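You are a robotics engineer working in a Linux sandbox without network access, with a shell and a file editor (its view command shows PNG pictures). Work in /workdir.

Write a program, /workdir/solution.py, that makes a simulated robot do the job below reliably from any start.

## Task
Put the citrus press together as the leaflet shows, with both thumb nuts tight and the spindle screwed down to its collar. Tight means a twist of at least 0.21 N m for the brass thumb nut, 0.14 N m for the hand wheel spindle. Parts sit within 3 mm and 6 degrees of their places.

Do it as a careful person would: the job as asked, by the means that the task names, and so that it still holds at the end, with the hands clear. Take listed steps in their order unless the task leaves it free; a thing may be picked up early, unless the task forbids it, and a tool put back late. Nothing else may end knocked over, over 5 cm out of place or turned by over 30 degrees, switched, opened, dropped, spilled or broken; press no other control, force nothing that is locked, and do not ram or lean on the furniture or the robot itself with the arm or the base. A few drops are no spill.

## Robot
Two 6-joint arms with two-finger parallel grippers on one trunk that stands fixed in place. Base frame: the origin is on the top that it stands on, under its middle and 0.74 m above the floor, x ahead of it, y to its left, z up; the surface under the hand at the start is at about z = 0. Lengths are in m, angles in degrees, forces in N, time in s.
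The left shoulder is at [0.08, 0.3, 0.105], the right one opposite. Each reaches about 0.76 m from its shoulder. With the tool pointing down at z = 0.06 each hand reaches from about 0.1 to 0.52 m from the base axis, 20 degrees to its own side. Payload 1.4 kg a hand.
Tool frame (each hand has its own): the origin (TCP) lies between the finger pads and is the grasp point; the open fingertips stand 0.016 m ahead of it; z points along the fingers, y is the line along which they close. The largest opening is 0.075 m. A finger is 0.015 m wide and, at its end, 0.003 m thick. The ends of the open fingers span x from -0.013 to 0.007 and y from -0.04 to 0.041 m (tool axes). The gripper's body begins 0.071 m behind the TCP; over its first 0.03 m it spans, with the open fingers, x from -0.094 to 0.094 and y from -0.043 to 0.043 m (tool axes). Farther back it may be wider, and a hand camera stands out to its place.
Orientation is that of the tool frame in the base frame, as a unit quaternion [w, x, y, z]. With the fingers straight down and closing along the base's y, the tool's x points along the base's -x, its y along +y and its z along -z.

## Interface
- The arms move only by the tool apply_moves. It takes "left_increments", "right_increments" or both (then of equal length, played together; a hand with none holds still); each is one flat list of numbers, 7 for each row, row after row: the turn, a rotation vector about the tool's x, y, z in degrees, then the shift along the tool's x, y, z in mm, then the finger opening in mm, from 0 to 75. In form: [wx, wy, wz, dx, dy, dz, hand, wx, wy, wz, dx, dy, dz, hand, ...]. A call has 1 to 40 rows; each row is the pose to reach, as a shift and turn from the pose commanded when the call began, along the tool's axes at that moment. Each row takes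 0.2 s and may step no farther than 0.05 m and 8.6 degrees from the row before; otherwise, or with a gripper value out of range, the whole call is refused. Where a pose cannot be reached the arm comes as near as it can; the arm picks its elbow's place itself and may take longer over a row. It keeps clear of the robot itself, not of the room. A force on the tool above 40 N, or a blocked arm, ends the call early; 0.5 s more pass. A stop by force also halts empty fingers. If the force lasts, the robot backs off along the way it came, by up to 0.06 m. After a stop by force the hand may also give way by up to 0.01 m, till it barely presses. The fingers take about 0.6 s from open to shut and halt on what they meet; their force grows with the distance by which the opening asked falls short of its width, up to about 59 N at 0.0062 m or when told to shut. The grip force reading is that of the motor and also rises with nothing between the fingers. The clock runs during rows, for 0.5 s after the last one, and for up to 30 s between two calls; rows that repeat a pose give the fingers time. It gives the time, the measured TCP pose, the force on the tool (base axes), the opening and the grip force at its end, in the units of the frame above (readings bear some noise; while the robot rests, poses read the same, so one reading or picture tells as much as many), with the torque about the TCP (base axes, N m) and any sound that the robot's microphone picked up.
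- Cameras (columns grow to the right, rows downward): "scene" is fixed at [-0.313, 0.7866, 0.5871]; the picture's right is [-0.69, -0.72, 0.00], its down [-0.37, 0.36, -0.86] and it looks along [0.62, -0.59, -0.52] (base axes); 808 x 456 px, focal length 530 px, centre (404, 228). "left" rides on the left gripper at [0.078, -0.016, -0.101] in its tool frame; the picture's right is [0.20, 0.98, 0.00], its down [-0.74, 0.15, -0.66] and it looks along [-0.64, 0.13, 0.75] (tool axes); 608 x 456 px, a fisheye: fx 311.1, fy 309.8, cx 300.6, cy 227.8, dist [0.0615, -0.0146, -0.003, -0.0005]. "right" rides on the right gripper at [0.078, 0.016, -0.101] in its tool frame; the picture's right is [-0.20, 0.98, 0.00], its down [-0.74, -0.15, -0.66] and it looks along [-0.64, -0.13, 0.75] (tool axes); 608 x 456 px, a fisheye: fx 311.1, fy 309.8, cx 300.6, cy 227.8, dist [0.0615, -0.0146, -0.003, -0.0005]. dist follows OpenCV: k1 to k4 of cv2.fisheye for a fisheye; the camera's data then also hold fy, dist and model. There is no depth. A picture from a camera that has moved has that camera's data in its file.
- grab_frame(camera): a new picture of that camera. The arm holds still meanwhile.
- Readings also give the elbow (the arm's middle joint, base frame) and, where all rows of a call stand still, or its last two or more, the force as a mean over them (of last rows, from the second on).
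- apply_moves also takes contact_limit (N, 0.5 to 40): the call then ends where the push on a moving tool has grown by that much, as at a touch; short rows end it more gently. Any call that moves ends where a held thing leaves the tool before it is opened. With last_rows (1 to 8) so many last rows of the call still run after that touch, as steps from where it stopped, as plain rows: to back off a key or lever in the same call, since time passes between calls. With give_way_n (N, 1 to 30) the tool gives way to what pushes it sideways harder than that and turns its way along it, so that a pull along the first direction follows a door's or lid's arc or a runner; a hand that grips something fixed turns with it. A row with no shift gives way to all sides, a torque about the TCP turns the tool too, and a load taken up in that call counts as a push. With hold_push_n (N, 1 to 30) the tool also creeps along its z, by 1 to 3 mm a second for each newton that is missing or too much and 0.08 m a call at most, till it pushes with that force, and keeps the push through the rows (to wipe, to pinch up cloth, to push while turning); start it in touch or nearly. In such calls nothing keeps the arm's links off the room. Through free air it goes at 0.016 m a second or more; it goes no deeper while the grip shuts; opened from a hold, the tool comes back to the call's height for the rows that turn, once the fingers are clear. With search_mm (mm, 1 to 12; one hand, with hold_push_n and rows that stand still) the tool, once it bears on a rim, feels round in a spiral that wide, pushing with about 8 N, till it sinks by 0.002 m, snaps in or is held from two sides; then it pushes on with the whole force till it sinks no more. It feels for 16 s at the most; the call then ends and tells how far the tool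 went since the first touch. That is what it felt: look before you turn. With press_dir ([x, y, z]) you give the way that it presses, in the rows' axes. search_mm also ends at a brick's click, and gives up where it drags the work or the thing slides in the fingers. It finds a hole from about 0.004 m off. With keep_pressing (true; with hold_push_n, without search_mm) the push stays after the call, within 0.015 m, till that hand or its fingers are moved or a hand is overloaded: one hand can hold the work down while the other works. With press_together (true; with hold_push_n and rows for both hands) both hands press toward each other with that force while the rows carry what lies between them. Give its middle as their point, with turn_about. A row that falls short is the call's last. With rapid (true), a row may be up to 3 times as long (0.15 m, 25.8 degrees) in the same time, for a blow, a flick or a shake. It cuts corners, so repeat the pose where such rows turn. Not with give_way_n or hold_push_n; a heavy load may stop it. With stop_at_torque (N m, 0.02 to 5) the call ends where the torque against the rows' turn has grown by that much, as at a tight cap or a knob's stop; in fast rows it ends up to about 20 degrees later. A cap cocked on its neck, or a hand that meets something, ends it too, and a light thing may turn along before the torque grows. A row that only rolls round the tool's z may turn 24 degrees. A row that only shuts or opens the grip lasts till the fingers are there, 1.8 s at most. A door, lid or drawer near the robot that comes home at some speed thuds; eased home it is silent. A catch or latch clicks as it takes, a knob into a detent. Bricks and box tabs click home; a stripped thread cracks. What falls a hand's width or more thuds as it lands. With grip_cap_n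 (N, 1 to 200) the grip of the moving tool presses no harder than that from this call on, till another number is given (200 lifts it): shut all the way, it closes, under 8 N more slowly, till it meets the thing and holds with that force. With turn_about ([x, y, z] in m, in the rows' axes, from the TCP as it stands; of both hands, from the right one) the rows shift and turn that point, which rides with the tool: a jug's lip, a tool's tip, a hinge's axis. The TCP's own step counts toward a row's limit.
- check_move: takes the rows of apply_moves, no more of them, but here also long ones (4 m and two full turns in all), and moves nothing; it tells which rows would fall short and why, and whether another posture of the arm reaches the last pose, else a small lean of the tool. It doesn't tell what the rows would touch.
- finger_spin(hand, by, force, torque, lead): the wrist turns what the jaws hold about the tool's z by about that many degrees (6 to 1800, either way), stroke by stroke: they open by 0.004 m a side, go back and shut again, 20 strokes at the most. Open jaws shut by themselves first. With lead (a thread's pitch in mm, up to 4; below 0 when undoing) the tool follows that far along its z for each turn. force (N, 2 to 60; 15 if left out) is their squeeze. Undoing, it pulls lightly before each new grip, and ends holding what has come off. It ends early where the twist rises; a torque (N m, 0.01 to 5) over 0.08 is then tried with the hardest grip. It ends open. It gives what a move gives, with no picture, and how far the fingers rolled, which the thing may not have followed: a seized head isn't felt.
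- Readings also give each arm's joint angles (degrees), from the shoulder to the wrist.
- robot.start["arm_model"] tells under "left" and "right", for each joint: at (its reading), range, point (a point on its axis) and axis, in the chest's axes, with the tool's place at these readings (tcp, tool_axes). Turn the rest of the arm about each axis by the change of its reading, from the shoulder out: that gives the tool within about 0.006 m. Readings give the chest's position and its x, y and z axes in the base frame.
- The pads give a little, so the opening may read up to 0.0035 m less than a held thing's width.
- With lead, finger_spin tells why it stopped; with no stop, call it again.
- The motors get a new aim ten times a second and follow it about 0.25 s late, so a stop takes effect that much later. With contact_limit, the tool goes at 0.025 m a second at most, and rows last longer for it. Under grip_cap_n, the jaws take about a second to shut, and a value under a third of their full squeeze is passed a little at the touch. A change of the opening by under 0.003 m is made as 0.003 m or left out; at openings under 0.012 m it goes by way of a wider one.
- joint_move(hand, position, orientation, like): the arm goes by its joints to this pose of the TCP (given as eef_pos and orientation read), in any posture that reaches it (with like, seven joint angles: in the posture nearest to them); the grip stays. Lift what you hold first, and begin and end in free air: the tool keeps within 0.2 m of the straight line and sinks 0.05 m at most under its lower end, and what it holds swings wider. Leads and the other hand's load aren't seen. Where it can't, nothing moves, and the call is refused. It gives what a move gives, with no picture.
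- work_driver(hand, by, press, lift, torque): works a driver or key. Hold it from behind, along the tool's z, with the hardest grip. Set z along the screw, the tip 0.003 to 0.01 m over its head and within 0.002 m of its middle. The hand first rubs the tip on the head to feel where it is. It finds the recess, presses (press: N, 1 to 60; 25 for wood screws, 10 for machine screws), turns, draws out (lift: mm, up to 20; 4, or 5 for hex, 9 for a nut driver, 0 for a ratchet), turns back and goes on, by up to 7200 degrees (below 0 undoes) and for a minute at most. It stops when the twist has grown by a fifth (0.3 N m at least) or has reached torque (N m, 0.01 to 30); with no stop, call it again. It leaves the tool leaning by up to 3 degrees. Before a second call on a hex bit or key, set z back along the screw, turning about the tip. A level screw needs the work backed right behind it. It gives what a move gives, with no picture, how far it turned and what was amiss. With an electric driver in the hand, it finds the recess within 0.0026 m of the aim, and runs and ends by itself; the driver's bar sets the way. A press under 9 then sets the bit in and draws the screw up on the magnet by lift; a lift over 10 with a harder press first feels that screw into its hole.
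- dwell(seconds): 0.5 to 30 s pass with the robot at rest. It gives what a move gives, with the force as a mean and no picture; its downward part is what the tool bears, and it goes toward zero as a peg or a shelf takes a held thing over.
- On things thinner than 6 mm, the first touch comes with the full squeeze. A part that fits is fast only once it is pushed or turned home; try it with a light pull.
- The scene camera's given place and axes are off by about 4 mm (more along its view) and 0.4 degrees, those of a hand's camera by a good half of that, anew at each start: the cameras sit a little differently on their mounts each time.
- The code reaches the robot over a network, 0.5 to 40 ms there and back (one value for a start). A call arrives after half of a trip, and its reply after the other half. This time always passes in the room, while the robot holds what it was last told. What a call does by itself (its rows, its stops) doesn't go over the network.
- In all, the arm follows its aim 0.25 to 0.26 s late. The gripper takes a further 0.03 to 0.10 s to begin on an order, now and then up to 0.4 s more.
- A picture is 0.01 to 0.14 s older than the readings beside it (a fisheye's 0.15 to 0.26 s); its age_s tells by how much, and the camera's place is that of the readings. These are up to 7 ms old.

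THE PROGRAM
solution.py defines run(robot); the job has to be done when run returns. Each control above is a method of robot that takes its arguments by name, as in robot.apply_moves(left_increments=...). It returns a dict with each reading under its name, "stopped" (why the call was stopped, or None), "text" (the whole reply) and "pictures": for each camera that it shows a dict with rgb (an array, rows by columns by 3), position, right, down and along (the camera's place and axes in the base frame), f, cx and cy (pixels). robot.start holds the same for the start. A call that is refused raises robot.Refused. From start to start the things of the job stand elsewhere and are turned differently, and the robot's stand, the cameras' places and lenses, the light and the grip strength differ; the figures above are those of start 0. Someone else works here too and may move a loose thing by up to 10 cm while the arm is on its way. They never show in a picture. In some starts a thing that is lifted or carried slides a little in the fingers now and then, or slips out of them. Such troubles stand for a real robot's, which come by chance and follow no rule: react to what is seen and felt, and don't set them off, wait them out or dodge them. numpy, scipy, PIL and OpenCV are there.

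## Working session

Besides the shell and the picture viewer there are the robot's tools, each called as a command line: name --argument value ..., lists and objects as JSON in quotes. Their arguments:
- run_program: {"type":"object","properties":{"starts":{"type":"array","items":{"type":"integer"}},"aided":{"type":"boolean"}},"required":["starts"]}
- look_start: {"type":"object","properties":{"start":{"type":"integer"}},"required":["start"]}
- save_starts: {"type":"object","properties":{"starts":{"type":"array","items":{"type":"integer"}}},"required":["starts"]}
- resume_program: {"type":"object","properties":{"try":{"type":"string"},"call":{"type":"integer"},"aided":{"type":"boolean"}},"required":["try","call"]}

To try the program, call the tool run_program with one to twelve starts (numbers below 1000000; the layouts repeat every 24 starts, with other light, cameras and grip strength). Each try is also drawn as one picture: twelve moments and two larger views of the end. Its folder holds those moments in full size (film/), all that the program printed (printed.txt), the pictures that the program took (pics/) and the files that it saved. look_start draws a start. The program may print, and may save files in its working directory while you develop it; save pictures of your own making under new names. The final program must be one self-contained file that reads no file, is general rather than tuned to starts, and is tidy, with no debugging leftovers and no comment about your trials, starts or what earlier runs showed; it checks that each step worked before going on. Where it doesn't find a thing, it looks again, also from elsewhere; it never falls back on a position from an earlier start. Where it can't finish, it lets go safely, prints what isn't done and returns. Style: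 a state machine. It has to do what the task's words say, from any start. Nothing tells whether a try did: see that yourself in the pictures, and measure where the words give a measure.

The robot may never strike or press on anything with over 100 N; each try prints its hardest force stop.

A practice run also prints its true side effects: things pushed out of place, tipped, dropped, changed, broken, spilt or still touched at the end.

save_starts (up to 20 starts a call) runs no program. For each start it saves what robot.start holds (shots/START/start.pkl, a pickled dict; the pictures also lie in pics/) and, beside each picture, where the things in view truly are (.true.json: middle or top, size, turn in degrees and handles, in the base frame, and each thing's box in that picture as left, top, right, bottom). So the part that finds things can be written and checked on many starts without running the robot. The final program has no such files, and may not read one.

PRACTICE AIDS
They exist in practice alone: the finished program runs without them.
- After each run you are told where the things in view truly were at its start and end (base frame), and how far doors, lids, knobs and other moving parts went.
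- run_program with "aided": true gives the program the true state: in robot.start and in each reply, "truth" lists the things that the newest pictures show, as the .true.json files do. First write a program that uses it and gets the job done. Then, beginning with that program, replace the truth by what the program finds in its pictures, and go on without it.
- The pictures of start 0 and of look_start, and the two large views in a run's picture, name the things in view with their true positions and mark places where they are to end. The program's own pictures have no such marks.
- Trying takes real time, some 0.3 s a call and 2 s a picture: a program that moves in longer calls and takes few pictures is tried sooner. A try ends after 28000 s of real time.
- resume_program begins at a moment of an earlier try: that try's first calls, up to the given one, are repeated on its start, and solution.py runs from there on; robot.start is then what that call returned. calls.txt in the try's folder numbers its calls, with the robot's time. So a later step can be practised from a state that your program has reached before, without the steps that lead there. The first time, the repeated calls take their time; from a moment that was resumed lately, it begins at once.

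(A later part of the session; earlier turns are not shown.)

```bash
cd /workdir; cat src/00_head.py src/10_geometry.py src/20_parts.py
```

```text
"""Put the citrus press together with two arms.

The program is a state machine (class Job, at the end). It rests on three layers:

* Scene: a Kalman filter over the arms' calibration and the pose of every part. It is fed by
  fitting the parts' outlines to the edges in the hand cameras' pictures.
* Planner: grasps, viewpoints and routes that keep clear of everything in the scene.
* Rig: motion with allowance for the joints' friction, and pictures.

Lengths are in mm and angles in degrees. Poses are 4 x 4 matrices. A twist is a rotation vector
followed by a shift.
"""
from dataclasses import dataclass, field
from functools import lru_cache

import cv2
import numpy as np
from scipy.ndimage import distance_transform_edt
from scipy.sparse.csgraph import dijkstra
from scipy.spatial import ConvexHull
from scipy.spatial.transform import Rotation

cv2.setNumThreads(1)
RANDOM = np.random.default_rng(0)


class Setback(Exception):
    """A step did not work; the state machine decides how to go on."""


# ---------------------------------------------------------------------------------------------
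# Poses and solids
# ---------------------------------------------------------------------------------------------
X, Y, Z = 0, 1, 2


def turn(axis, degrees):
    """Rotation about a coordinate axis; an array of angles gives an array of poses."""
    angle = np.radians(degrees)
    i, j = (axis + 1) % 3, (axis + 2) % 3
    pose = np.zeros(np.shape(angle) + (4, 4))
    pose[..., axis, axis] = pose[..., 3, 3] = 1
    pose[..., i, i] = pose[..., j, j] = np.cos(angle)
    pose[..., j, i] = np.sin(angle)
    pose[..., i, j] = -pose[..., j, i]
    return pose


def shift(x=0.0, y=0.0, z=0.0):
    """Translation; arrays of coordinates give an array of poses."""
    offset = np.stack(np.broadcast_arrays(x, y, z), -1)
    pose = turn(Z, np.zeros(offset.shape[:-1]))
    pose[..., :3, 3] = offset
    return pose


def pose_of(rotation, position):
    pose = shift(*np.moveaxis(np.asarray(position, float), -1, 0))
    pose[..., :3, :3] = rotation
    return pose


def inverse(pose):
    back = np.swapaxes(pose[..., :3, :3], -1, -2)
    return pose_of(back, -(back @ pose[..., :3, 3:])[..., 0])


def carry(pose, points):
    """The points (n x 3), moved by a pose or by each of an array of poses."""
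    return np.asarray(points, float) @ np.swapaxes(pose[..., :3, :3], -1, -2) + pose[..., None, :3, 3]


def twisted(twist):
    twist = np.asarray(twist, float)
    return pose_of(Rotation.from_rotvec(twist[..., :3], degrees=True).as_matrix(), twist[..., 3:])


def twist_of(pose):
    spin = Rotation.from_matrix(pose[..., :3, :3]).as_rotvec(degrees=True)
    return np.concatenate([spin, pose[..., :3, 3]], -1)


def adjoint(pose):
    """The matrix that takes a twist in the pose's own axes to the outer frame."""
    rotation = pose[:3, :3]
    lever = np.radians(np.cross(pose[:3, 3], rotation.T).T)
    return np.block([[rotation, np.zeros((3, 3))], [lever, rotation]])


def length(vectors):
    return np.sqrt(np.einsum('...i,...i', vectors, vectors))


def unit(vectors):
    return vectors / np.maximum(length(vectors), 1e-9)[..., None]


def heading(vector):
    return np.degrees(np.arctan2(vector[..., 1], vector[..., 0]))


def angle_between(a, b):
    return np.degrees(np.arccos(np.clip((unit(a) * unit(b)).sum(-1), -1, 1)))


def along(start, end, spacing):
    """Points spread over a straight edge, with its direction at each."""
    count = max(1, int(round(length(end - start) / spacing)))
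    points = start + ((np.arange(count) + 0.5) / count)[:, None] * (end - start)
    return points, np.tile(unit(end - start), (count, 1))


SKIN = 0.8  # a surface this near before a point does not hide it
FAR = 100  # distances from a solid are told up to this


class Lathe:
    """A solid of revolution, from its closed (radius, height) profile, running anticlockwise.

    The corners listed in `smooth` show an edge only where they are part of the silhouette.
    """

    def __init__(self, profile, x=0.0, smooth=()):
        self.profile = np.array(profile, float)
        self.at = np.array([x, 0.0, 0.0])
        self.smooth = smooth
        self.low = self.profile[:, 1].min()
        self.radius, self.high = self.profile.max(0)
        inside = np.zeros((int(2 * (self.high - self.low + 2 * FAR)) + 1, int(2 * (self.radius + FAR)) + 1), np.uint8)
        cv2.fillPoly(inside, [np.round(2 * (self.profile + [0, FAR - self.low])).astype(np.int32)], 1)
        self.gaps = (distance_transform_edt(1 - inside) - distance_transform_edt(inside)) / 2

    def corners(self):
        return self.at + [(x, y, z) for x in (-self.radius, self.radius)
                          for y in (-self.radius, self.radius) for z in (self.low, self.high)]

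    def gap(self, points):
        """Distance of the points from the solid (below zero inside)."""
        row = np.clip(2 * (points[:, 2] - self.low + FAR) + 0.5, 0, self.gaps.shape[0] - 1)
        column = np.minimum(2 * np.hypot(points[:, 0] - self.at[0], points[:, 1]) + 0.5, self.gaps.shape[1] - 1)
        return self.gaps[row.astype(int), column.astype(int)]

    def outline(self, eye, spacing):
        """Points and directions along the rims, and along the flanks as seen from the eye."""
        pieces, eye = [], eye - self.at
        for index, (radius, height) in enumerate(self.profile):
            if radius > 0:
                count = 4 * max(2, int(round(np.pi * radius / spacing / 2)))
                angle = (np.arange(count) + 0.5) * 2 * np.pi / count
                if index in self.smooth:
                    dr, dz = np.diff(self.profile[index - 1:index + 2], axis=0).T
                    facing = np.outer(eye[0] * np.cos(angle) + eye[1] * np.sin(angle) - radius, dz) - (eye[2] - height) * dr
                    angle = angle[facing.prod(1) < 0]
                cos, sin = np.cos(angle), np.sin(angle)
                pieces.append((np.c_[radius * cos, radius * sin, 0 * sin + height], np.c_[-sin, cos, 0 * sin]))
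        for (r0, z0), (r1, z1) in zip(self.profile, self.profile[1:]):
            if z1 - z0 < 1.5 or r0 + r1 == 0:
                continue
            grazing = (r0 + (r1 - r0) * (eye[2] - z0) / (z1 - z0)) / max(np.hypot(eye[0], eye[1]), 1e-6)
            if abs(grazing) < 1:
                for angle in np.arctan2(eye[1], eye[0]) + np.arccos(grazing) * np.array([1, -1]):
                    cos, sin = np.cos(angle), np.sin(angle)
                    pieces.append(along(np.array([r0 * cos, r0 * sin, z0]), np.array([r1 * cos, r1 * sin, z1]), spacing))
        points, directions = map(np.vstack, zip(*pieces))
        return points + self.at, directions

    def hides(self, eye, points):
        """Whether the solid lies between the eye and each point."""
        ray, eye = points - eye, eye - self.at
        reach = length(ray)[:, None]
        dx, dy, dz = (ray / reach).T[:, :, None]
        (r0, z0), (r1, z1) = self.profile.T, np.roll(self.profile, -1, 0).T
        flat = z0 == z1
        slope = (r1 - r0) / np.where(flat, 1, z1 - z0)
        radius = r0 + slope * (eye[2] - z0)
        a = dx * dx + dy * dy - (slope * dz) ** 2
        b = eye[0] * dx + eye[1] * dy - radius * slope * dz
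        root = b * b - a * (eye[0] ** 2 + eye[1] ** 2 - radius ** 2)
        with np.errstate(divide='ignore', invalid='ignore'):
            run = (z0 - eye[2]) / dz
            hit = flat & (run > 0) & (run < reach - SKIN)
            across = np.hypot(eye[0] + run * dx, eye[1] + run * dy)
            hit &= (across - r0) * (across - r1) < 0
            for sign in (1, -1):
                run = (sign * np.sqrt(root) - b) / a
                height = eye[2] + run * dz
                hit |= ~flat & (run > 0) & (run < reach - SKIN) & ((height - z0) * (height - z1) < 0)
        return hit.any(1)


class Block:
    """A convex solid with flat faces, from its corners."""

    def __init__(self, corners):
        self.points = np.array(corners, float)
        self.faces = np.unique(ConvexHull(self.points).equations.round(6), axis=0)
        touching = np.abs(self.points @ self.faces[:, :3].T + self.faces[:, 3]) < 1e-2
        self.edges = np.argwhere(np.triu(touching.astype(int) @ touching.T >= 2, 1))

    def corners(self):
        return self.points

    def gap(self, points):
        return (points @ self.faces[:, :3].T + self.faces[:, 3]).max(1)

    def outline(self, eye, spacing):
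        return tuple(map(np.vstack, zip(*[along(*self.points[edge], spacing) for edge in self.edges])))

    def hides(self, eye, points):
        ray = points - eye
        reach = length(ray)
        closing = (ray / reach[:, None]) @ self.faces[:, :3].T
        run = -(self.faces[:, :3] @ eye + self.faces[:, 3]) / np.where(closing == 0, 1e-12, closing)
        enter = np.where(closing < 0, run, 0).max(1)
        return enter < np.minimum(np.where(closing < 0, np.inf, run).min(1), reach) - SKIN


def box(x, y, z):
    return Block([(i, j, k) for i in x for j in y for k in z])


def tube(outer, inner, low, high, x=0.0):
    return Lathe([(inner, low), (outer, low), (outer, high), (inner, high)], x)


def eye_ring(outer, inner, high, x=0.0):
    """A tube whose hole is chamfered at both ends."""
    return Lathe([(inner + 1.2, 0), (outer, 0), (outer, high), (inner + 1.2, high), (inner, high - 1.2), (inner, 1.2)], x)


class Shape:
    """A rigid thing made of solids."""

    def __init__(self, *solids):
        self.solids = solids
        corners = np.vstack([solid.corners() for solid in solids])
        self.low, self.high = corners.min(0), corners.max(0)
        self.middle = (self.low + self.high) / 2
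        self.size = length(self.high - self.low) / 2

    def gap(self, points):
        return np.min([solid.gap(points) for solid in self.solids], 0)

    def hides(self, eye, points):
        ray = unit(points - eye)
        passing = np.flatnonzero(length(np.cross(ray, self.middle - eye)) < self.size)
        hidden = np.zeros(len(points), bool)
        if len(passing):
            hidden[passing] = np.any([solid.hides(eye, points[passing]) for solid in self.solids], 0)
        return hidden

    def edges(self, eye, spacing):
        return tuple(map(np.vstack, zip(*[solid.outline(eye, spacing) for solid in self.solids])))

    def outline(self, eye, spacing):
        """The edge points that the thing itself does not hide, with their directions."""
        points, directions = self.edges(eye, spacing)
        shown = ~self.hides(eye, points)
        return points[shown], directions[shown]


# ---------------------------------------------------------------------------------------------
# The parts. Each has its origin in the middle of its underside, with z up as it is fitted.
# ---------------------------------------------------------------------------------------------
POST = 72.0  # the posts stand this far to either side of the base's middle
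POST_THREAD, POST_TOP = 226.0, 241.0


def pointing(azimuth, tilt):
    """Tool orientation with the fingers tilted from straight down toward an azimuth."""
    return turn(Z, azimuth) @ turn(Y, 180 - np.asarray(tilt, float))


@dataclass(eq=False)
class Hold:
    """A way to hold a part: the tool's pose in the part's axes, and the width between the fingers."""
    tool: np.ndarray
    width: float
    drawback: float


def pinches(width, floors, tilts, places=(shift(),), drawback=0.0):
    """Holds that lean toward the x axis of each place, with the fingertips down to each floor."""
    sines, cosines = np.sin(np.radians(tilts)), np.cos(np.radians(tilts))
    return [Hold(place @ shift(4.5 * sin, 0, floor + 7 * cos + 8 * abs(sin)) @ pointing(0, tilt) @ shift(1, 0, -9),
                 width, drawback + abs(tilt) / 30)
            for place in places for floor in floors for tilt, sin, cos in zip(tilts, sines, cosines)]


def girths(width, height, short=0.0):
    """Holds from all sides for a round part that has fallen over, with the fingertips so far short of the usual."""
    return [Hold(shift(z=height) @ pointing(0, tilt) @ shift(1, 0, -9 - short), width, 2)
            for tilt in (*range(-138, -60, 12), *range(32, 120, 12))]


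def lying(low, high):
    """The pose in which a round part lies on two of its rims, each given by its radius and height."""
    return turn(Y, heading(np.subtract(high, low))) @ shift(-low[0], 0, -low[1])


@dataclass(eq=False)
class Kind:
    name: str
    shape: Shape
    period: float = 0  # it looks the same after this turn about z; 0 if it is round
    colour: str = 'steel'
    patch: tuple = (0, 0, 0)  # a point of the part near which that colour shows from above
    holds: list = ()
    rests: list = field(default_factory=lambda: [shift()])  # how it may lie on the table
    tumbles: list = ()  # how else it may lie after a fall
    rescues: list = ()  # the further holds that are needed then
    weight: float = 0.0  # N
    agreement: float = 0.3  # at least this share of its outline meets edges in a picture that shows it

    def turns(self):
        """The turns about z that make no difference."""
        return turn(Z, np.arange(0, 360, self.period or 7.5))


def post(x):
    return Lathe([(0, 16), (8.9, 16), (8.9, 112), (4.95, 112), (4.95, POST_THREAD), (3.5, POST_THREAD),
                  (3.5, POST_TOP), (0, POST_TOP)], x)


STEEP, LEANING = range(-20, 41, 10), (0, 10, 20, 26, 32, 38, 44, 48, 52, 60, 68)
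BASE = Kind('base', Shape(box((-95, 95), (-60, 60), (0, 16)), tube(32.4, 28.9, 16, 20.4), post(POST), post(-POST)),
            180, 'green', (0, 0, 16))
CUP = Kind('cup', Shape(Lathe([(0, 0), (25.6, 0), (29, 50), (26.8, 50), (23.6, 2), (0, 2)])),
           holds=pinches(56, [30], STEEP), weight=0.8,
           tumbles=[lying((25.6, 0), (29, 50)), lying((29, 50), (0, 50))], rescues=girths(55, 27))
SIEVE = Kind('sieve', Shape(Lathe([(0, 0), (18.8, 0), (26.5, 14), (29.5, 14), (29.5, 26), (26.3, 26), (16.4, 2.6),
                                   (0, 2.6)])), 0, 'yellow', (0, 0, 20), pinches(59, [16], STEEP), weight=0.15)
CRADLE = Kind('cradle', Shape(tube(39.8, 32, 0, 12), eye_ring(12.7, 5.4, 12, POST), eye_ring(12.7, 5.4, 12, -POST),
                              box((38, 61), (-7.9, 7.9), (1, 11.4)), box((-61, -38), (-7.9, 7.9), (1, 11.4))), 180,
              holds=pinches(8, [2.5], LEANING, [turn(Z, around) @ shift(35.6) @ turn(Z, side)
                                                for around in range(45, 136, 15) for side in (90, -90)]),
              weight=1.1, agreement=0.28)
FUNNEL = Kind('funnel', Shape(Lathe([(9.8, 0), (13.8, 0), (13.8, 6), (30.5, 22), (30.5, 28), (36, 28), (36, 44),
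                                     (33, 44), (33, 31), (27.2, 31), (27.2, 24), (9.8, 7)])),
              holds=pinches(3.5, [33.5], STEEP, shift(y=[34.1, -34.1])), tumbles=[lying((13.8, 0), (36, 28))],
              rescues=pinches(3.5, [33], (-50, -40, -30, 50), shift(y=[34.1, -34.1])), weight=0.8)
CONE = Kind('cone', Shape(Lathe([(0, 0), (31.5, 0), (31.5, 2.5), (22.8, 2.5), (22.7, 23.5), (17.4, 33.2), (7.8, 39),
                                 (0, 41)], smooth=(4, 5, 6))), 0, 'orange', (0, 0, 20), pinches(45, [13.5], STEEP),
            tumbles=[lying((31.5, 2.5), (17.4, 33.2))], rescues=girths(45, 18), weight=0.3)
DOME = Kind('dome', Shape(Lathe([(0, 0), (30.45, 0), (30.45, 25.3), (26.9, 32.8), (22.2, 39.4), (9.7, 45.4), (9.7, 58),
                                 (0, 58)], smooth=(2, 3, 4))), holds=pinches(19.6, [46], STEEP), weight=0.95,
            tumbles=[lying((30.45, 0), (30.45, 25)), lying((22.2, 39.4), (9.7, 58))], rescues=girths(61, 17))
SLEEVE = Kind('sleeve', Shape(tube(9.1, 5.2, 0, 90)), 0, 'black', (0, 0, 50), pinches(18.2, [36, 58], range(30, 66, 5)),
              tumbles=[lying((9.1, 0), (9.1, 90))], rescues=girths(18.2, 52, 4), weight=0.25)
YOKE = Kind('yoke', Shape(tube(17, 5.9, 0, 14), tube(12.6, 5.3, 0, 14, POST), tube(12.6, 5.3, 0, 14, -POST),
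                          box((14, 62), (-8, 8), (1, 13.5)), box((-62, -14), (-8, 8), (1, 13.5))),
            180, 'green', (0, 0, 12),
            pinches(34, [2.5], LEANING, turn(Z, [-29, -15, 0, 15, 29]), 1)
            + pinches(34, [5], LEANING, turn(Z, [-37, 37]), 3) + pinches(16, [2.5], LEANING, shift([-36, 36]), 1.5),
            weight=2.2)
NUT = Kind('nut', Shape(Lathe([(3.9, 0), (8.5, 0), (8.5, 5.2), (13.9, 5.2), (13.9, 15.6), (3.9, 15.6)])),
           0, 'brass', (0, 0, 12), pinches(28, [3.5], LEANING), weight=0.7,
           tumbles=[lying((13.9, 5), (13.9, 15)), lying((13.9, 15.6), (0, 15.6))], rescues=girths(28, 7, 4))
SPINDLE = Kind('spindle', Shape(Lathe([(0, 0), (4.1, 0), (5.3, 6), (5.3, 38), (11, 38), (11, 43), (5.9, 43), (5.9, 62.8),
                                       (22.2, 62.8), (23.7, 64.2), (23.7, 76), (22.2, 77.4), (0, 77.4)],
                                      smooth=(2, 8, 9, 10, 11))),
               0, 'black', (0, 0, 69),
               pinches(48, [58], (-40, -30, -20, *range(28, 101, 8)))
               + [Hold(shift(23, 0, 70) @ turn(Y, -90) @ turn(Z, roll), 15.5, 0) for roll in (90, -90)],
               [shift(z=3.9) @ turn(Y, 72), shift(z=13.5) @ turn(Y, 81)], weight=0.9, agreement=0.26)
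PEGS = shift([-62, -10], 0, 9.6)  # where the sleeves stand on the board
BOARD = Kind('peg board', Shape(box((-85, 85), (-28, 28), (0, 9.6)), box((35, 75), (-20, 20), (9.6, 50)),
                                *(Lathe([(0, 9.6), (3.7, 9.6), (3.7, 36.5), (0, 38.5)], x, (2,)) for x in PEGS[:, X, 3])),
             360, 'beech', (55, 0, 48),
             pinches(7.4, [9], LEANING, [peg @ turn(Z, around) for peg in PEGS for around in range(0, 360, 20)]), agreement=0.27)
PERCHES = {YOKE: shift(55, 0, 50), NUT: shift(64, 9, 50)}  # where these can rest on the board's block
LEAFLET = Kind('leaflet', Shape(  # a wedge, with the green plan that is printed on its front
    Block([(x, y, z) for x in (-210, 210) for y, z in ((-96, 0), (40, 265), (96, 0))]),
    Block([(x, y + depth, z) for x in (66, 176) for y, z in ((-91.4, 9), (-60.1, 70)) for depth in (-0.5, 4)])),
    360, 'green', (84, -85, 22))


@dataclass
class Thread:
    pitch: float
    twist: float  # N m that make it tight
    grip: float  # N with which the pads slip at about twice that twist


@dataclass(eq=False)
class Step:
    """A step of the leaflet: a part and its seat, in the base's axes."""
    kind: Kind
    seat: np.ndarray
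    narrows: tuple  # the heights at which it has to find its way in, from the top down
    play: float  # how far to the side it may be there
    thread: Thread = None

    @property
    def loose(self):
        """Whether it has room to sit off its place, as neither a post nor a thread guides it."""
        return self.narrows[0] < POST_THREAD


STEPS = [Step(CUP, shift(z=18), (20.4,), 3),
         Step(SIEVE, shift(z=54), (68,), 4),
         Step(CRADLE, shift(z=112), (POST_TOP, POST_THREAD), 1.8),
         Step(FUNNEL, shift(z=96), (124,), 4),
         Step(CONE, shift(z=127), (140,), 1.5),
         Step(DOME, shift(z=130), (168,), 4),
         *(Step(SLEEVE, shift(x, 0, 124), (POST_TOP, POST_THREAD), 1.6) for x in (POST, -POST)),
         Step(YOKE, shift(z=214), (POST_TOP, POST_THREAD), 1.7),
         *(Step(NUT, shift(x, 0, 228), (POST_TOP,), 1, Thread(1.25, 0.21, 200)) for x in (POST, -POST)),
         Step(SPINDLE, shift(z=190), (228,), 2, Thread(1.75, 0.14, 22))]
```

```bash
cd /workdir; cat src/30_arm.py src/40_vision.py
```

```text
# ---------------------------------------------------------------------------------------------
# The arms: kinematics, calibration and bulk
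# ---------------------------------------------------------------------------------------------
UPPER_ARM, FOREARM, FOREARM_RISE, WRIST_LINK = 264.0, 245.0, 60.0, 74.0
WRIST_TO_TOOL = turn(Y, 90) @ shift(44, 0, 166.3)
JOINT_AXES = (Z, Y, Y, Y, Z, X)
STIFFNESS = np.radians([80, 80, 80, 10, 10, 10])  # N m per degree
FRICTION = np.array([0.3, 0.6, 0.45, 0.65, 0.45, 0.35])  # degrees by which a moving joint trails
LINK_MASSES = ((1, 1.4, (0, 0, 132)), (2, 0.9, (147, 0, 91)), (3, 0.45, (74, 0, 50)), (4, 0.4, (0, 0, 0)),
               (5, 0.55, (70, 0, -8)))  # link, kg, centre

# What is calibrated for each arm, with its expected value and spread: each joint's zero, its sag
# per N m, its backlash, its passing error, and the twists of the arm's foot and of the camera.
ZERO, SAG, BACKLASH, PASSING, FOOT, MOUNT = (slice(i, i + 6) for i in range(0, 36, 6))
CALIBRATION, CALIBRATION_SPREAD = np.array([
    [(0, 0, 0, 0, 0, 0), (0.6, 0.7, 0.7, 2.8, 2.3, 2.8)],
    [(0.08, 0.05, 0.03, 0.24, 0.10, 0.03), (0.04, 0.02, 0.02, 0.08, 0.05, 0.03)],
    [(0.09, 0.06, 0, 0.05, 0.17, 0.07), (0.04, 0.04, 0.01, 0.08, 0.04, 0.04)],
    [(0, 0, 0, 0, 0, 0), (0.08, 0.06, 0.06, 0.12, 0.12, 0.12)],
    [(0, -1, 0, 0, 0, -1.5), (0.3, 0.45, 0.2, 10, 5, 2.5)],
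    [(0, 0, 0, 0, 0, 0), (0.25, 0.25, 0.25, 2, 2, 2)]]).transpose(1, 0, 2).reshape(2, -1)

OPEN = 75.0
FINGER_BALLS = np.array([(4.5, 1, 13.5, 2.5), (-5.5, 1, 13.5, 2.5), (1, 1, 4, 5), (-8, 1, 4, 5), (0, 4, -10, 7),
                         (-12, 4, -10, 7), (-23, 4, -12, 6), (-2, 9, -28, 10), (-20, 9, -28, 10), (-37, 8, -30, 9),
                         (-5, 12, -48, 13), (-28, 12, -48, 13), (-52, 12, -50, 13), (-76, 12, -58, 13),
                         (-5, 12, -66, 13)], float)
FINGER_SHAPE = Shape(
    Block([(x, y, 17) for x in (8.5, -9) for y in (-1, 4.5)] + [(x, y, -15) for x in (8.5, -40) for y in (-1, 8.5)]),
    Block([(x, y, -15) for x in (8.5, -40) for y in (-1, 8.5)]
          + [(x, y, z) for x in (8.5, -80) for y in (-1, 25.5) for z in (-55, -74)]))
PALM_SHAPE = Shape(box((-94, 9), (-48, 48), (-100, -63)))
LINK_BALLS = {3: [(74, 0, 65, 37), (39, 0, 45, 30), (0, 0, 0, 40)],
              2: [(x, 0, 60, 38) for x in (200, 160, 120, 80)] + [(30, 0, 40, 55), (0, 0, 0, 55)],
              1: [(0, 0, z, 42) for z in (200, 150, 100, 50)]}


def link_poses(root, q):
    """Poses of the six links and of the tool, for joint angles q (... x 6)."""
    offsets = (shift(), shift(20), shift(z=UPPER_ARM) @ turn(Y, -90), shift(FOREARM, 0, FOREARM_RISE),
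               shift(WRIST_LINK), shift())
    poses = [root]
    for joint, (offset, axis) in enumerate(zip(offsets, JOINT_AXES)):
        poses.append(poses[-1] @ offset @ turn(axis, q[..., joint]))
    return poses[1:] + [poses[-1] @ WRIST_TO_TOOL]


def joint_angles(root, tool):
    """The joint angles that give a tool pose (or each of an array); NaN where out of reach."""
    wrist = inverse(root) @ tool @ inverse(WRIST_TO_TOOL)
    swing = heading(wrist[..., :3, 3])
    wrist = turn(Z, -swing) @ wrist
    pitch = np.arctan2(-wrist[..., 2, 0], wrist[..., 0, 0])
    out = wrist[..., 0, 3] - 20 - WRIST_LINK * np.cos(pitch)
    up = wrist[..., 2, 3] + WRIST_LINK * np.sin(pitch)
    forearm = np.hypot(FOREARM, FOREARM_RISE)
    bend = (out ** 2 + up ** 2 - UPPER_ARM ** 2 - forearm ** 2) / (2 * UPPER_ARM * forearm)
    bend = np.arccos(np.where(np.abs(bend) <= 1, bend, np.nan))
    shoulder = np.arctan2(out, up) - np.arctan2(forearm * np.sin(bend), UPPER_ARM + forearm * np.cos(bend))
    elbow = bend + np.arctan2(FOREARM_RISE, FOREARM)
    return np.degrees(np.stack([np.radians(swing), shoulder, elbow, pitch - shoulder - elbow + np.pi / 2,
                                np.arcsin(np.clip(wrist[..., 1, 0], -1, 1)),
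                                np.arctan2(-wrist[..., 1, 2], wrist[..., 1, 1])], -1))


def joint_twists(links):
    """The twist in the base frame (6 x 6) that one degree of each joint gives."""
    return np.array([adjoint(link)[:, axis] for link, axis in zip(links, JOINT_AXES)]).T


def weight_torques(links):
    """The torque (N m) with which the arm's own weight loads each joint."""
    torques = np.zeros(links[0].shape[:-2] + (6,))
    for link, mass, centre in LINK_MASSES:
        centre = carry(links[link], [centre])[..., 0, :]
        for joint in range(1, link + 1):
            moment = np.cross(centre - links[joint][..., :3, 3], [0, 0, -0.00981 * mass])
            torques[..., joint] += (moment * links[joint][..., :3, JOINT_AXES[joint]]).sum(-1)
    return torques


def camera_pose(picture):
    axes = np.array([picture['right'], picture['down'], picture['along']]).T
    return pose_of(Rotation.from_matrix(axes).as_matrix(), 1000 * np.asarray(picture['position']))


class Lens:
    """A hand camera's fisheye."""

    def __init__(self, picture):
        self.focal = np.array([picture['f'], picture['fy']])
        self.centre = np.array([picture['cx'], picture['cy']])
        self.distortion = np.r_[picture['dist'][::-1], 1]
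        self.size = np.array(picture['rgb'].shape[1::-1])

    def pixels(self, points):
        """Where points, given in the camera's axes, show in the picture."""
        across = np.hypot(points[..., 0], points[..., 1]) + 1e-9
        angle = np.arctan2(across, points[..., 2])
        radius = angle * np.polyval(self.distortion, np.minimum(angle ** 2, 1.8))
        return points[..., :2] * (radius / across)[..., None] * self.focal + self.centre

    def covers(self, pixels):
        return ((pixels > 4) & (pixels < self.size - 5)).all(-1) & (length(pixels - self.centre) < 0.57 * self.size[0])


class Arm:
    """One arm: its readings, what it was told, and its true pose by the calibration so far.

    Joint angles named q are true ones; `read` and `aim` are as the robot reckons them.
    """

    def __init__(self, name, start, slot):
        self.name, self.side = name, 1 if name == 'left' else -1
        self.slot = slice(slot, slot + len(CALIBRATION))
        self.calibration = CALIBRATION.copy()
        chest = pose_of(np.array(start['chest axes']).T, 1000 * np.array(start['chest position']))
        self.foot = chest @ shift(60, 300 * self.side, -105)
        self.drawn_root = self.foot @ shift(z=105)
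        self.limits = np.array([(-135, 135), (-80, 110), (20, 172), (-88, 88), (-84, 84), (-118, 118)], float)
        self.take(start)
        self.aim, self.grip, self.load = self.read.copy(), OPEN, None
        self.ahead = []  # postures that it is about to take
        self.aside = np.array([110 * self.side, 0, 55, 80, 0, 0], float)  # upright and turned outward
        self.leads = np.array([-FRICTION, FRICTION])  # how far ahead to aim a joint that goes down, or up
        self.lens = Lens(start['pictures'][name])
        self.drawn_mount = inverse(self.drawn_tool(self.read)) @ camera_pose(start['pictures'][name])
        camera = self.drawn_mount[:3, 3]
        self.hand_balls = np.array([(x, y, -82, 23) for x in (-14, -44, -74) for y in (-24, 24)]
                                   + [(-44, 0, z, 33) for z in (-115, -145, -175)]
                                   + [(x, camera[1] * x / 78, -120 + x / 7, 13) for x in (0, 25, 50)]
                                   + [(*(camera + [6, 0, -7]), 21)])

    def take(self, reply):
        """Take over the readings; the joint angles are refined by the finer reading of the TCP."""
        angles = reply[self.name + '_joint angles']
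        read = np.array([-self.side * angles[0], angles[1], angles[3], angles[4], self.side * (angles[5] - 90),
                         -self.side * angles[6]])
        links = link_poses(self.drawn_root, read)
        slopes = (adjoint(shift(*-links[-1][:3, 3])) @ joint_twists(links))[3:]
        missing = 1000 * np.array(reply[self.name + '_eef_pos']) - links[-1][:3, 3]
        self.read = read + slopes.T @ np.linalg.solve(slopes @ slopes.T + np.eye(3), missing)
        self.opening = 1000 * reply[self.name + '_opening']
        self.force, self.torque = np.array(reply[self.name + '_force']), np.array(reply[self.name + '_ft_torque'])

    def drawn_tool(self, read):
        return link_poses(self.drawn_root, read)[-1]

    def error_terms(self, read, lag):
        """What each joint's zero, sag, backlash and passing error add to its reading."""
        torque = weight_torques(link_poses(self.drawn_root, read)) - STIFFNESS * lag
        return np.stack([np.ones_like(torque), torque, np.tanh(torque / 0.1), np.ones_like(torque)], -2)

    def joint_error(self, read, lag=0.0):
        return (self.error_terms(read, lag) * self.calibration[:FOOT.start].reshape(4, 6)).sum(-2)

    def reading_for(self, q):
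        return q - self.joint_error(q - self.calibration[ZERO])

    @property
    def q(self):
        return self.read + self.joint_error(self.read, self.aim - self.read)

    @property
    def root(self):
        return self.foot @ twisted(self.calibration[FOOT]) @ shift(z=105)

    @property
    def mount(self):
        return self.drawn_mount @ twisted(self.calibration[MOUNT])

    def tool(self, q=None):
        return link_poses(self.root, self.q if q is None else q)[-1]

    def solve(self, tool):
        return joint_angles(self.root, tool)

    def yielding(self, q):
        """By how many degrees the joints must be aimed ahead for the tool to push down with 1 N."""
        links = link_poses(self.root, q)
        return -np.degrees((adjoint(shift(*-links[-1][:3, 3])) @ joint_twists(links))[3 + Z]) / 1000 / STIFFNESS

    def bias(self, q):
        """By how many degrees a resting joint must be aimed ahead, above all to bear the load."""
        return self.leads.mean(0) - (self.load.kind.weight * self.yielding(q) if self.load else 0)

    def leeway(self, q):
        """How many degrees the nearest joint is from its limit."""
        read = q - self.calibration[ZERO]
        room = np.minimum(np.minimum(read, q + 2) - self.limits[:, 0], self.limits[:, 1] - np.maximum(read, q - 2))
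        out = 20 + UPPER_ARM * np.sin(np.radians(q[..., 1])) + FOREARM * np.sin(np.radians(q[..., 1] + q[..., 2]))
        out += WRIST_LINK * np.sin(np.radians(q[..., 1:4].sum(-1))) - FOREARM_RISE * np.cos(np.radians(q[..., 1] + q[..., 2]))
        return np.nan_to_num(np.minimum(room.min(-1), (out - 50) / 4), nan=-90)

    def hand(self, opening):
        """Balls (centre in the tool's axes, and radius) that fill the fingers and the rest of the hand."""
        finger = FINGER_BALLS + [0, opening / 2, 0, 0]
        return np.vstack([finger, finger * [1, -1, 1, 1], self.hand_balls])

    def balls(self, q, opening, load=()):
        """Centres (n x k x 3) and radii of balls that fill a load, the hand and the arm, in this order."""
        links = link_poses(self.root, np.atleast_2d(q))
        sets = [(links[-1], np.vstack([np.reshape(load, (-1, 4)), self.hand(opening)]))]
        sets += [(links[link], np.array(balls, float)) for link, balls in LINK_BALLS.items()]
        return (np.concatenate([carry(pose, balls[:, :3]) for pose, balls in sets], 1),
                np.concatenate([balls[:, 3] for _, balls in sets]))

    def body_gap(self, q):
        """The gap between the hand and the robot's body as the robot guards it: by its readings, with open fingers."""
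        links, hand = link_poses(shift(z=105), np.atleast_2d(q) - self.calibration[ZERO]), self.hand(OPEN)
        x, y, z = np.moveaxis(carry(links[-1], hand[:, :3]), -1, 0)
        across, sideways, up = np.moveaxis(carry(inverse(links[1]) @ links[-1], hand[:, :3]), -1, 0)
        from_middle = np.abs(y + 300 * self.side)
        capsules = ((across, sideways, up, 43), (across, sideways, up - np.clip(up, 0, UPPER_ARM), 35),
                    (x + 60, from_middle, np.maximum(z - 200, 0), 34),
                    (*np.maximum([np.abs(x) - 19, np.abs(from_middle - 300) - 96, z - 51], 0), 12))
        return (np.min([np.sqrt(a * a + b * b + c * c) - radius for a, b, c, radius in capsules], 0) - hand[:, 3]).min(1)


def hand_shapes(tool, opening):
    """The palm and the fingers as (shape, pose) pairs."""
    return [(PALM_SHAPE, tool), (FINGER_SHAPE, tool @ shift(y=opening / 2)),
            (FINGER_SHAPE, tool @ shift(y=-opening / 2) @ np.diag([1.0, -1, 1, 1]))]


# ---------------------------------------------------------------------------------------------
# Pictures
# ---------------------------------------------------------------------------------------------
# Each colour as a range of brightness, redness and blueness (logarithms, against the table's).
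COLOURS = {
    'green': ((-1.4, 0.3), (-1.2, -0.13), (-0.32, 0.08)),
    'yellow': ((-0.5, 0.9), (0.06, 0.32), (-4, -0.55)),
    'brass': ((-1.0, 0.9), (0.1, 0.38), (-4, -0.4)),
    'orange': ((-1.0, 0.9), (0.36, 1.5), (-4, -0.18)),
    'beech': ((-0.6, 1.0), (0.1, 0.34), (-0.45, -0.09)),
    'black': ((-4, -0.33), (-0.1, 0.22), (-0.22, 0.15)),
    'steel': ((-1.2, 1.5), (-0.1, 0.14), (-0.14, 0.2)),
}


def sample(image, pixels):
    pixels = pixels.astype(np.float32)
    return cv2.remap(image, pixels[..., 0], pixels[..., 1], cv2.INTER_LINEAR)


class View:
    """A hand camera's picture, with the state of both arms; or, without one, a view that is being planned."""

    def __init__(self, arm, other, rgb=None, q=None):
        self.arm, self.lens, self.opening, self.rgb = arm, arm.lens, arm.opening, rgb
        self.read, self.lag = (arm.read, arm.aim - arm.read) if q is None else (arm.reading_for(q), 0.0)
        self.other_hand = hand_shapes(other.tool(), other.opening)
        centres, radii = other.balls(other.q, other.opening)
        own_centres, _ = arm.balls(arm.q if q is None else q, arm.opening)
        bulk, links = slice(2 * len(FINGER_BALLS), None), slice(-sum(map(len, LINK_BALLS.values())), None)
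        self.arm_balls = np.vstack([centres[0, bulk], own_centres[0, links]]), np.r_[radii[bulk], radii[links]]

    def camera(self):
        return self.arm.tool(self.read + self.arm.joint_error(self.read, self.lag)) @ self.arm.mount

    def screened(self, points):
        """Whether the robot itself is in the way of points given in the base frame."""
        camera = self.camera()
        eye, hidden = camera[:3, 3], behind_balls(camera[:3, 3], points, *self.arm_balls)
        for shape, pose in hand_shapes(camera @ inverse(self.arm.mount), self.opening) + self.other_hand:
            hidden |= shape.hides(carry(inverse(pose), [eye])[0], carry(inverse(pose), points))
        return hidden

    @lru_cache(5)
    def slopes(self):
        """The colour gradients along the columns and the rows, and the square of their noise."""
        image = cv2.GaussianBlur(np.sqrt(self.rgb.astype(np.float32) * 255), (0, 0), 0.8)
        across, down = cv2.Sobel(image, -1, 1, 0) / 8, cv2.Sobel(image, -1, 0, 1) / 8
        return across, down, 3 * np.median((across[::4, ::4] ** 2 + down[::4, ::4] ** 2).sum(-1)) + 2

    @lru_cache(12)
    def grain(self, blur):
        """For each pixel the cosine and sine of twice the edge normal's angle, scaled by its clarity."""
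        if blur:
            return cv2.GaussianBlur(self.grain(0), (0, 0), blur)
        across, down, noise = self.slopes()
        uu, vv, uv = (np.einsum('ijk,ijk->ij', a, b) for a, b in ((across, across), (down, down), (across, down)))
        return np.dstack([uu - vv, 2 * uv]) / (uu + vv + 3 * np.float32(noise))[..., None]

    def colours(self, table):
        """For each pixel a bit for each of the COLOURS that it has, given some pixels of the table."""
        red, green, blue = cv2.split(np.log(cv2.GaussianBlur(self.rgb.astype(np.float32), (0, 0), 1) + 4))
        tones = np.dstack([green, red - green, blue - green])
        tones -= np.median(tones[table[:, 1].astype(int), table[:, 0].astype(int)], 0)
        return sum(cv2.inRange(tones, *np.array(ranges).T) & 1 << bit for bit, ranges in enumerate(COLOURS.values()))


def behind_balls(eye, points, centres, radii):
    ray, centres = points - eye, centres - eye
    nearest = np.clip(unit(ray) @ centres.T, 0, length(ray)[:, None])
    return (length(centres) ** 2 - 2 * nearest * (unit(ray) @ centres.T) + nearest ** 2 < radii ** 2).any(1)


def sight_worth(lens, camera, points):
    """How much a camera, or each of an array, can tell of points on the table: the nearer and steeper the more."""
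    ray = camera[..., None, :3, 3] - points
    steepness = unit(ray)[..., Z]
    shown = lens.covers(lens.pixels(carry(inverse(camera), points))) & (steepness > 0.55)
    return shown * (steepness * 300 / np.maximum(length(ray), 300)) ** 2


class Outline:
    """Edge points of a thing in a picture, and how they move with a twist of the thing."""

    def __init__(self, view, relative, points, directions):
        self.view = view
        self.pixels = view.lens.pixels(carry(relative, points))
        moves = np.stack([view.lens.pixels(carry(relative, points + 0.01 * axis)) - self.pixels for axis in np.eye(3)], -1) * 100
        self.slopes = np.concatenate([np.radians(np.cross(points[:, None], moves)), moves], -1)
        tangents = unit(np.einsum('nij,nj->ni', moves, directions))
        self.normals = np.c_[-tangents[:, 1], tangents[:, 0]]
        self.normal_slopes = np.einsum('ni,nij->nj', self.normals, self.slopes)

    def doubt(self, covariance):
        """By how many pixels the points may be off, given the covariance of the twist."""
        return np.sqrt(np.einsum('nij,jk,nik->n', self.slopes, covariance, self.slopes).mean())

    def search(self, covariance):
        """The likely twist that best lays the outline on the picture's edges, by an annealed random search."""
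        some = RANDOM.permutation(len(self.pixels))[:150]
        root = np.linalg.cholesky(covariance + 1e-9 * np.eye(6))
        _, sizes, axes = np.linalg.svd(self.normal_slopes[some] @ root / np.sqrt(len(some)), full_matrices=False)
        root = root @ axes.T  # its columns move the outline by `sizes` pixels
        moves, (nx, ny) = self.slopes[some] @ root, self.normals[some].T
        doubled = np.c_[nx * nx - ny * ny, 2 * nx * ny]
        reach, scale, best = 1.3 * sizes[0], 1.3, np.zeros((1, 6))
        count = int(np.clip(150 * sizes[0], 300, 2000))
        while reach > 0.4:
            trials = np.vstack([best, best[RANDOM.integers(len(best), size=count)] + scale * RANDOM.normal(size=(count, 6))])
            blur = 3 if reach > 5 else 1.5 if reach > 2 else 0.5
            grain = sample(self.view.grain(blur), self.pixels[some] + np.moveaxis(moves @ trials.T, 2, 0))
            score = (grain * doubled).sum(2).mean(1) - 0.002 * (trials ** 2).sum(1)
            best = trials[np.argsort(-score)[:count // 40]]
            reach *= 0.65
            scale = np.minimum(reach / (sizes + 1e-9), 0.9)
        return root @ best[0]

    def find_edges(self, reach):
        """Look along each normal for edges that run the right way: their offsets and their clarity."""
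        across, down, noise = self.view.slopes()
        offsets = np.arange(-reach, reach + 0.1, 0.5)
        pixels = self.pixels[:, None] + offsets[:, None] * self.normals[:, None]
        across, down = sample(across, pixels), sample(down, pixels)
        nx, ny = self.normals.T[:, :, None, None]
        normal, askew = length(across * nx + down * ny), length(down * nx - across * ny)[:, 1:-1]
        before, here, after = normal[:, :-2], normal[:, 1:-1], normal[:, 2:]
        peak = (here > before) & (here >= after)
        self.offsets = offsets[1:-1] + peak * 0.25 * (before - after) / np.minimum(before - 2 * here + after, -1e-6)
        self.clarity = peak * here ** 2 / (here ** 2 + 3 * askew ** 2 + 2 * noise)

    def match(self, twist, spread):
        """Match the points softly to the edges near them: the information on the twist and its pull."""
        likelihood = self.clarity * np.exp(-0.5 * ((self.offsets - (self.normal_slopes @ twist)[:, None]) / spread) ** 2)
        total = likelihood.sum(1)
        weight = total / (total + 0.15) * np.minimum(self.clarity.max(1) + 0.1, 1) / max(spread, 0.7) ** 2
        offset = (likelihood * self.offsets).sum(1) / (total + 1e-12)
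        self.agreement = likelihood.max(1)
        return self.normal_slopes.T * weight @ self.normal_slopes, self.normal_slopes.T @ (weight * offset)


class Overhead:
    """The evidence of several views, laid on a grid over the table at a number of heights."""

    CELL, COARSE, LEVEL, LEVELS = 3.0, 4, 6.0, 11

    def __init__(self, scene, views, low=(-220, -760), high=(900, 780)):
        self.low = np.array(low, float)
        columns, rows = np.ceil((np.array(high) - low) / self.CELL / self.COARSE).astype(int)
        self.size = (columns * self.COARSE, rows * self.COARSE)
        xy = np.stack(np.meshgrid(np.arange(columns), np.arange(rows)), -1)
        xy = self.low + self.CELL * (xy * self.COARSE + (self.COARSE - 1) / 2)
        self.views, self.layers = [], []
        self.grain = np.zeros((self.LEVELS, *self.size[::-1]), np.complex64)
        self.weight = np.full(self.size[::-1], 1e-3, np.float32)
        for view in views:
            camera = view.camera()
            points = np.stack([np.dstack([xy, np.full((rows, columns), z * self.LEVEL)]) for z in range(self.LEVELS)])
            pixels = view.lens.pixels(carry(inverse(camera), points)).astype(np.float32)
            worth = sight_worth(view.lens, camera, points[2])
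            shown = view.lens.covers(pixels[0]) & view.lens.covers(pixels[-1]) & (worth > 0)
            shown[shown] = ~scene.hidden(view, points[2][shown], scene.tall_things()) & ~view.screened(points[-2][shown])
            if not shown.any():
                continue
            weight = self.fine(shown * worth)
            place = pixels[2, ..., 0] + 1j * pixels[2, ..., 1]
            spin = np.exp(2j * np.angle(np.gradient(place, axis=1) + 1j * np.gradient(place, axis=0)))
            spin = weight * (self.fine(spin.real) + 1j * self.fine(spin.imag))
            for level in range(self.LEVELS):
                self.grain[level] += spin * sample(view.grain(1.5), self.fine(pixels[level])).view(np.complex64)[..., 0].conj()
            self.weight += weight
            self.views.append(view)
            self.layers.append((view.colours(pixels[0][shown]), pixels, weight.astype(np.float16)))
        self.grain /= self.weight + 0.05

    def fine(self, coarse):
        return cv2.resize(coarse.astype(np.float32), self.size)

    def colour(self, name, height):
        level = int(np.clip(round(height / self.LEVEL), 0, self.LEVELS - 1))
        bit = list(COLOURS).index(name)
        share = sum(weight * sample(np.float32(colours >> bit & 1), self.fine(pixels[level]))
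                    for colours, pixels, weight in self.layers)
        return share / (self.weight + 0.05)

    def straightest(self, frame):
        """Turn a frame by up to 16 degrees, so that its x axis runs along the long edges before and behind it."""
        rows, columns = np.nonzero(np.abs(self.grain[0]) > 0.05)
        xy, grain = self.low + self.CELL * np.c_[columns, rows] - frame[:2, 3], self.grain[0, rows, columns]
        frames, scores = frame @ turn(Z, np.arange(-16, 16.1, 0.5)), []
        for trial in frames:
            along_it = -(grain * np.exp(-2j * np.radians(heading(trial[:3, X])))).real
            lines, edges = np.histogram(xy @ trial[:2, Y], np.arange(-900, 300, 4), weights=along_it)
            lines = np.convolve(lines, [1, 2, 1], 'same')
            scores.append(lines[edges[1:] < -300].max() + lines[edges[1:] > 100].max())
        return frames[np.argmax(scores)]

    def candidates(self, kind, rest, free, count=4):
        """Poses at which the kind may lie in that way, with their scores, the best first."""
        patch = carry(rest, [kind.patch])[0]
        rest = shift(-patch[0], -patch[1]) @ rest
        points, directions = kind.shape.outline(carry(inverse(rest), [(0, 0, 1000)])[0], max(3, kind.shape.size / 12))
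        points, directions = carry(rest, points), directions @ rest[:3, :3].T
        keep = np.flatnonzero((points[:, 2] < self.LEVELS * self.LEVEL - 3) & (np.abs(directions[:, 2]) < 0.9))
        keep = RANDOM.permutation(keep)[:140]
        levels = np.round(points[keep, 2] / self.LEVEL).astype(int).clip(0)
        places, normals = points[keep, :2] @ [1, 1j], -np.exp(-2j * np.radians(heading(directions[keep])))
        share = cv2.blur(self.colour(kind.colour, patch[2]), (7, 7))
        if kind.colour == 'steel':  # the table is as grey as steel, but has no edges
            share = (cv2.blur(share, (13, 13)) - 0.35) * (cv2.blur(np.abs(self.grain[3]), (25, 25)) > 0.025)
        rows, columns = np.nonzero(share > 0.2)
        xy = self.low + self.CELL * np.c_[columns, rows]
        keep = free(xy)
        rows, columns, xy = rows[keep], columns[keep], xy[keep]
        period = kind.period if rest[2, 2] ** 2 > 0.99 else 360
        yaws = np.arange(0, max(period, 1), np.clip(350 / kind.shape.size, 2, 8))
        scores = np.zeros((len(yaws), len(xy)), np.float32)
        margin = int(np.abs(places).max() / self.CELL) + 2
        grain = np.pad(self.grain, ((0, 0), (margin, margin), (margin, margin)))
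        cells = (rows + margin) * grain.shape[2] + columns + margin
        for score, spin in zip(scores, np.exp(1j * np.radians(yaws))):
            moved = np.round(places * spin / self.CELL)
            for offset, normal in zip((levels * grain.shape[1] + moved.imag) * grain.shape[2] + moved.real, normals / spin ** 2):
                score += (grain.take(cells + int(offset)) * np.complex64(normal)).real
        best = scores.max(0) / len(places) * np.minimum(share[rows, columns] / 0.5, 1)
        found = []
        while len(found) < count and len(xy) and best.max() > 0.05:
            cell = best.argmax()
            found.append((best[cell], shift(*xy[cell]) @ turn(Z, yaws[scores[:, cell].argmax()]) @ rest))
            best[length(xy - xy[cell]) < max(15, kind.shape.size / 4)] = 0
        return found
```

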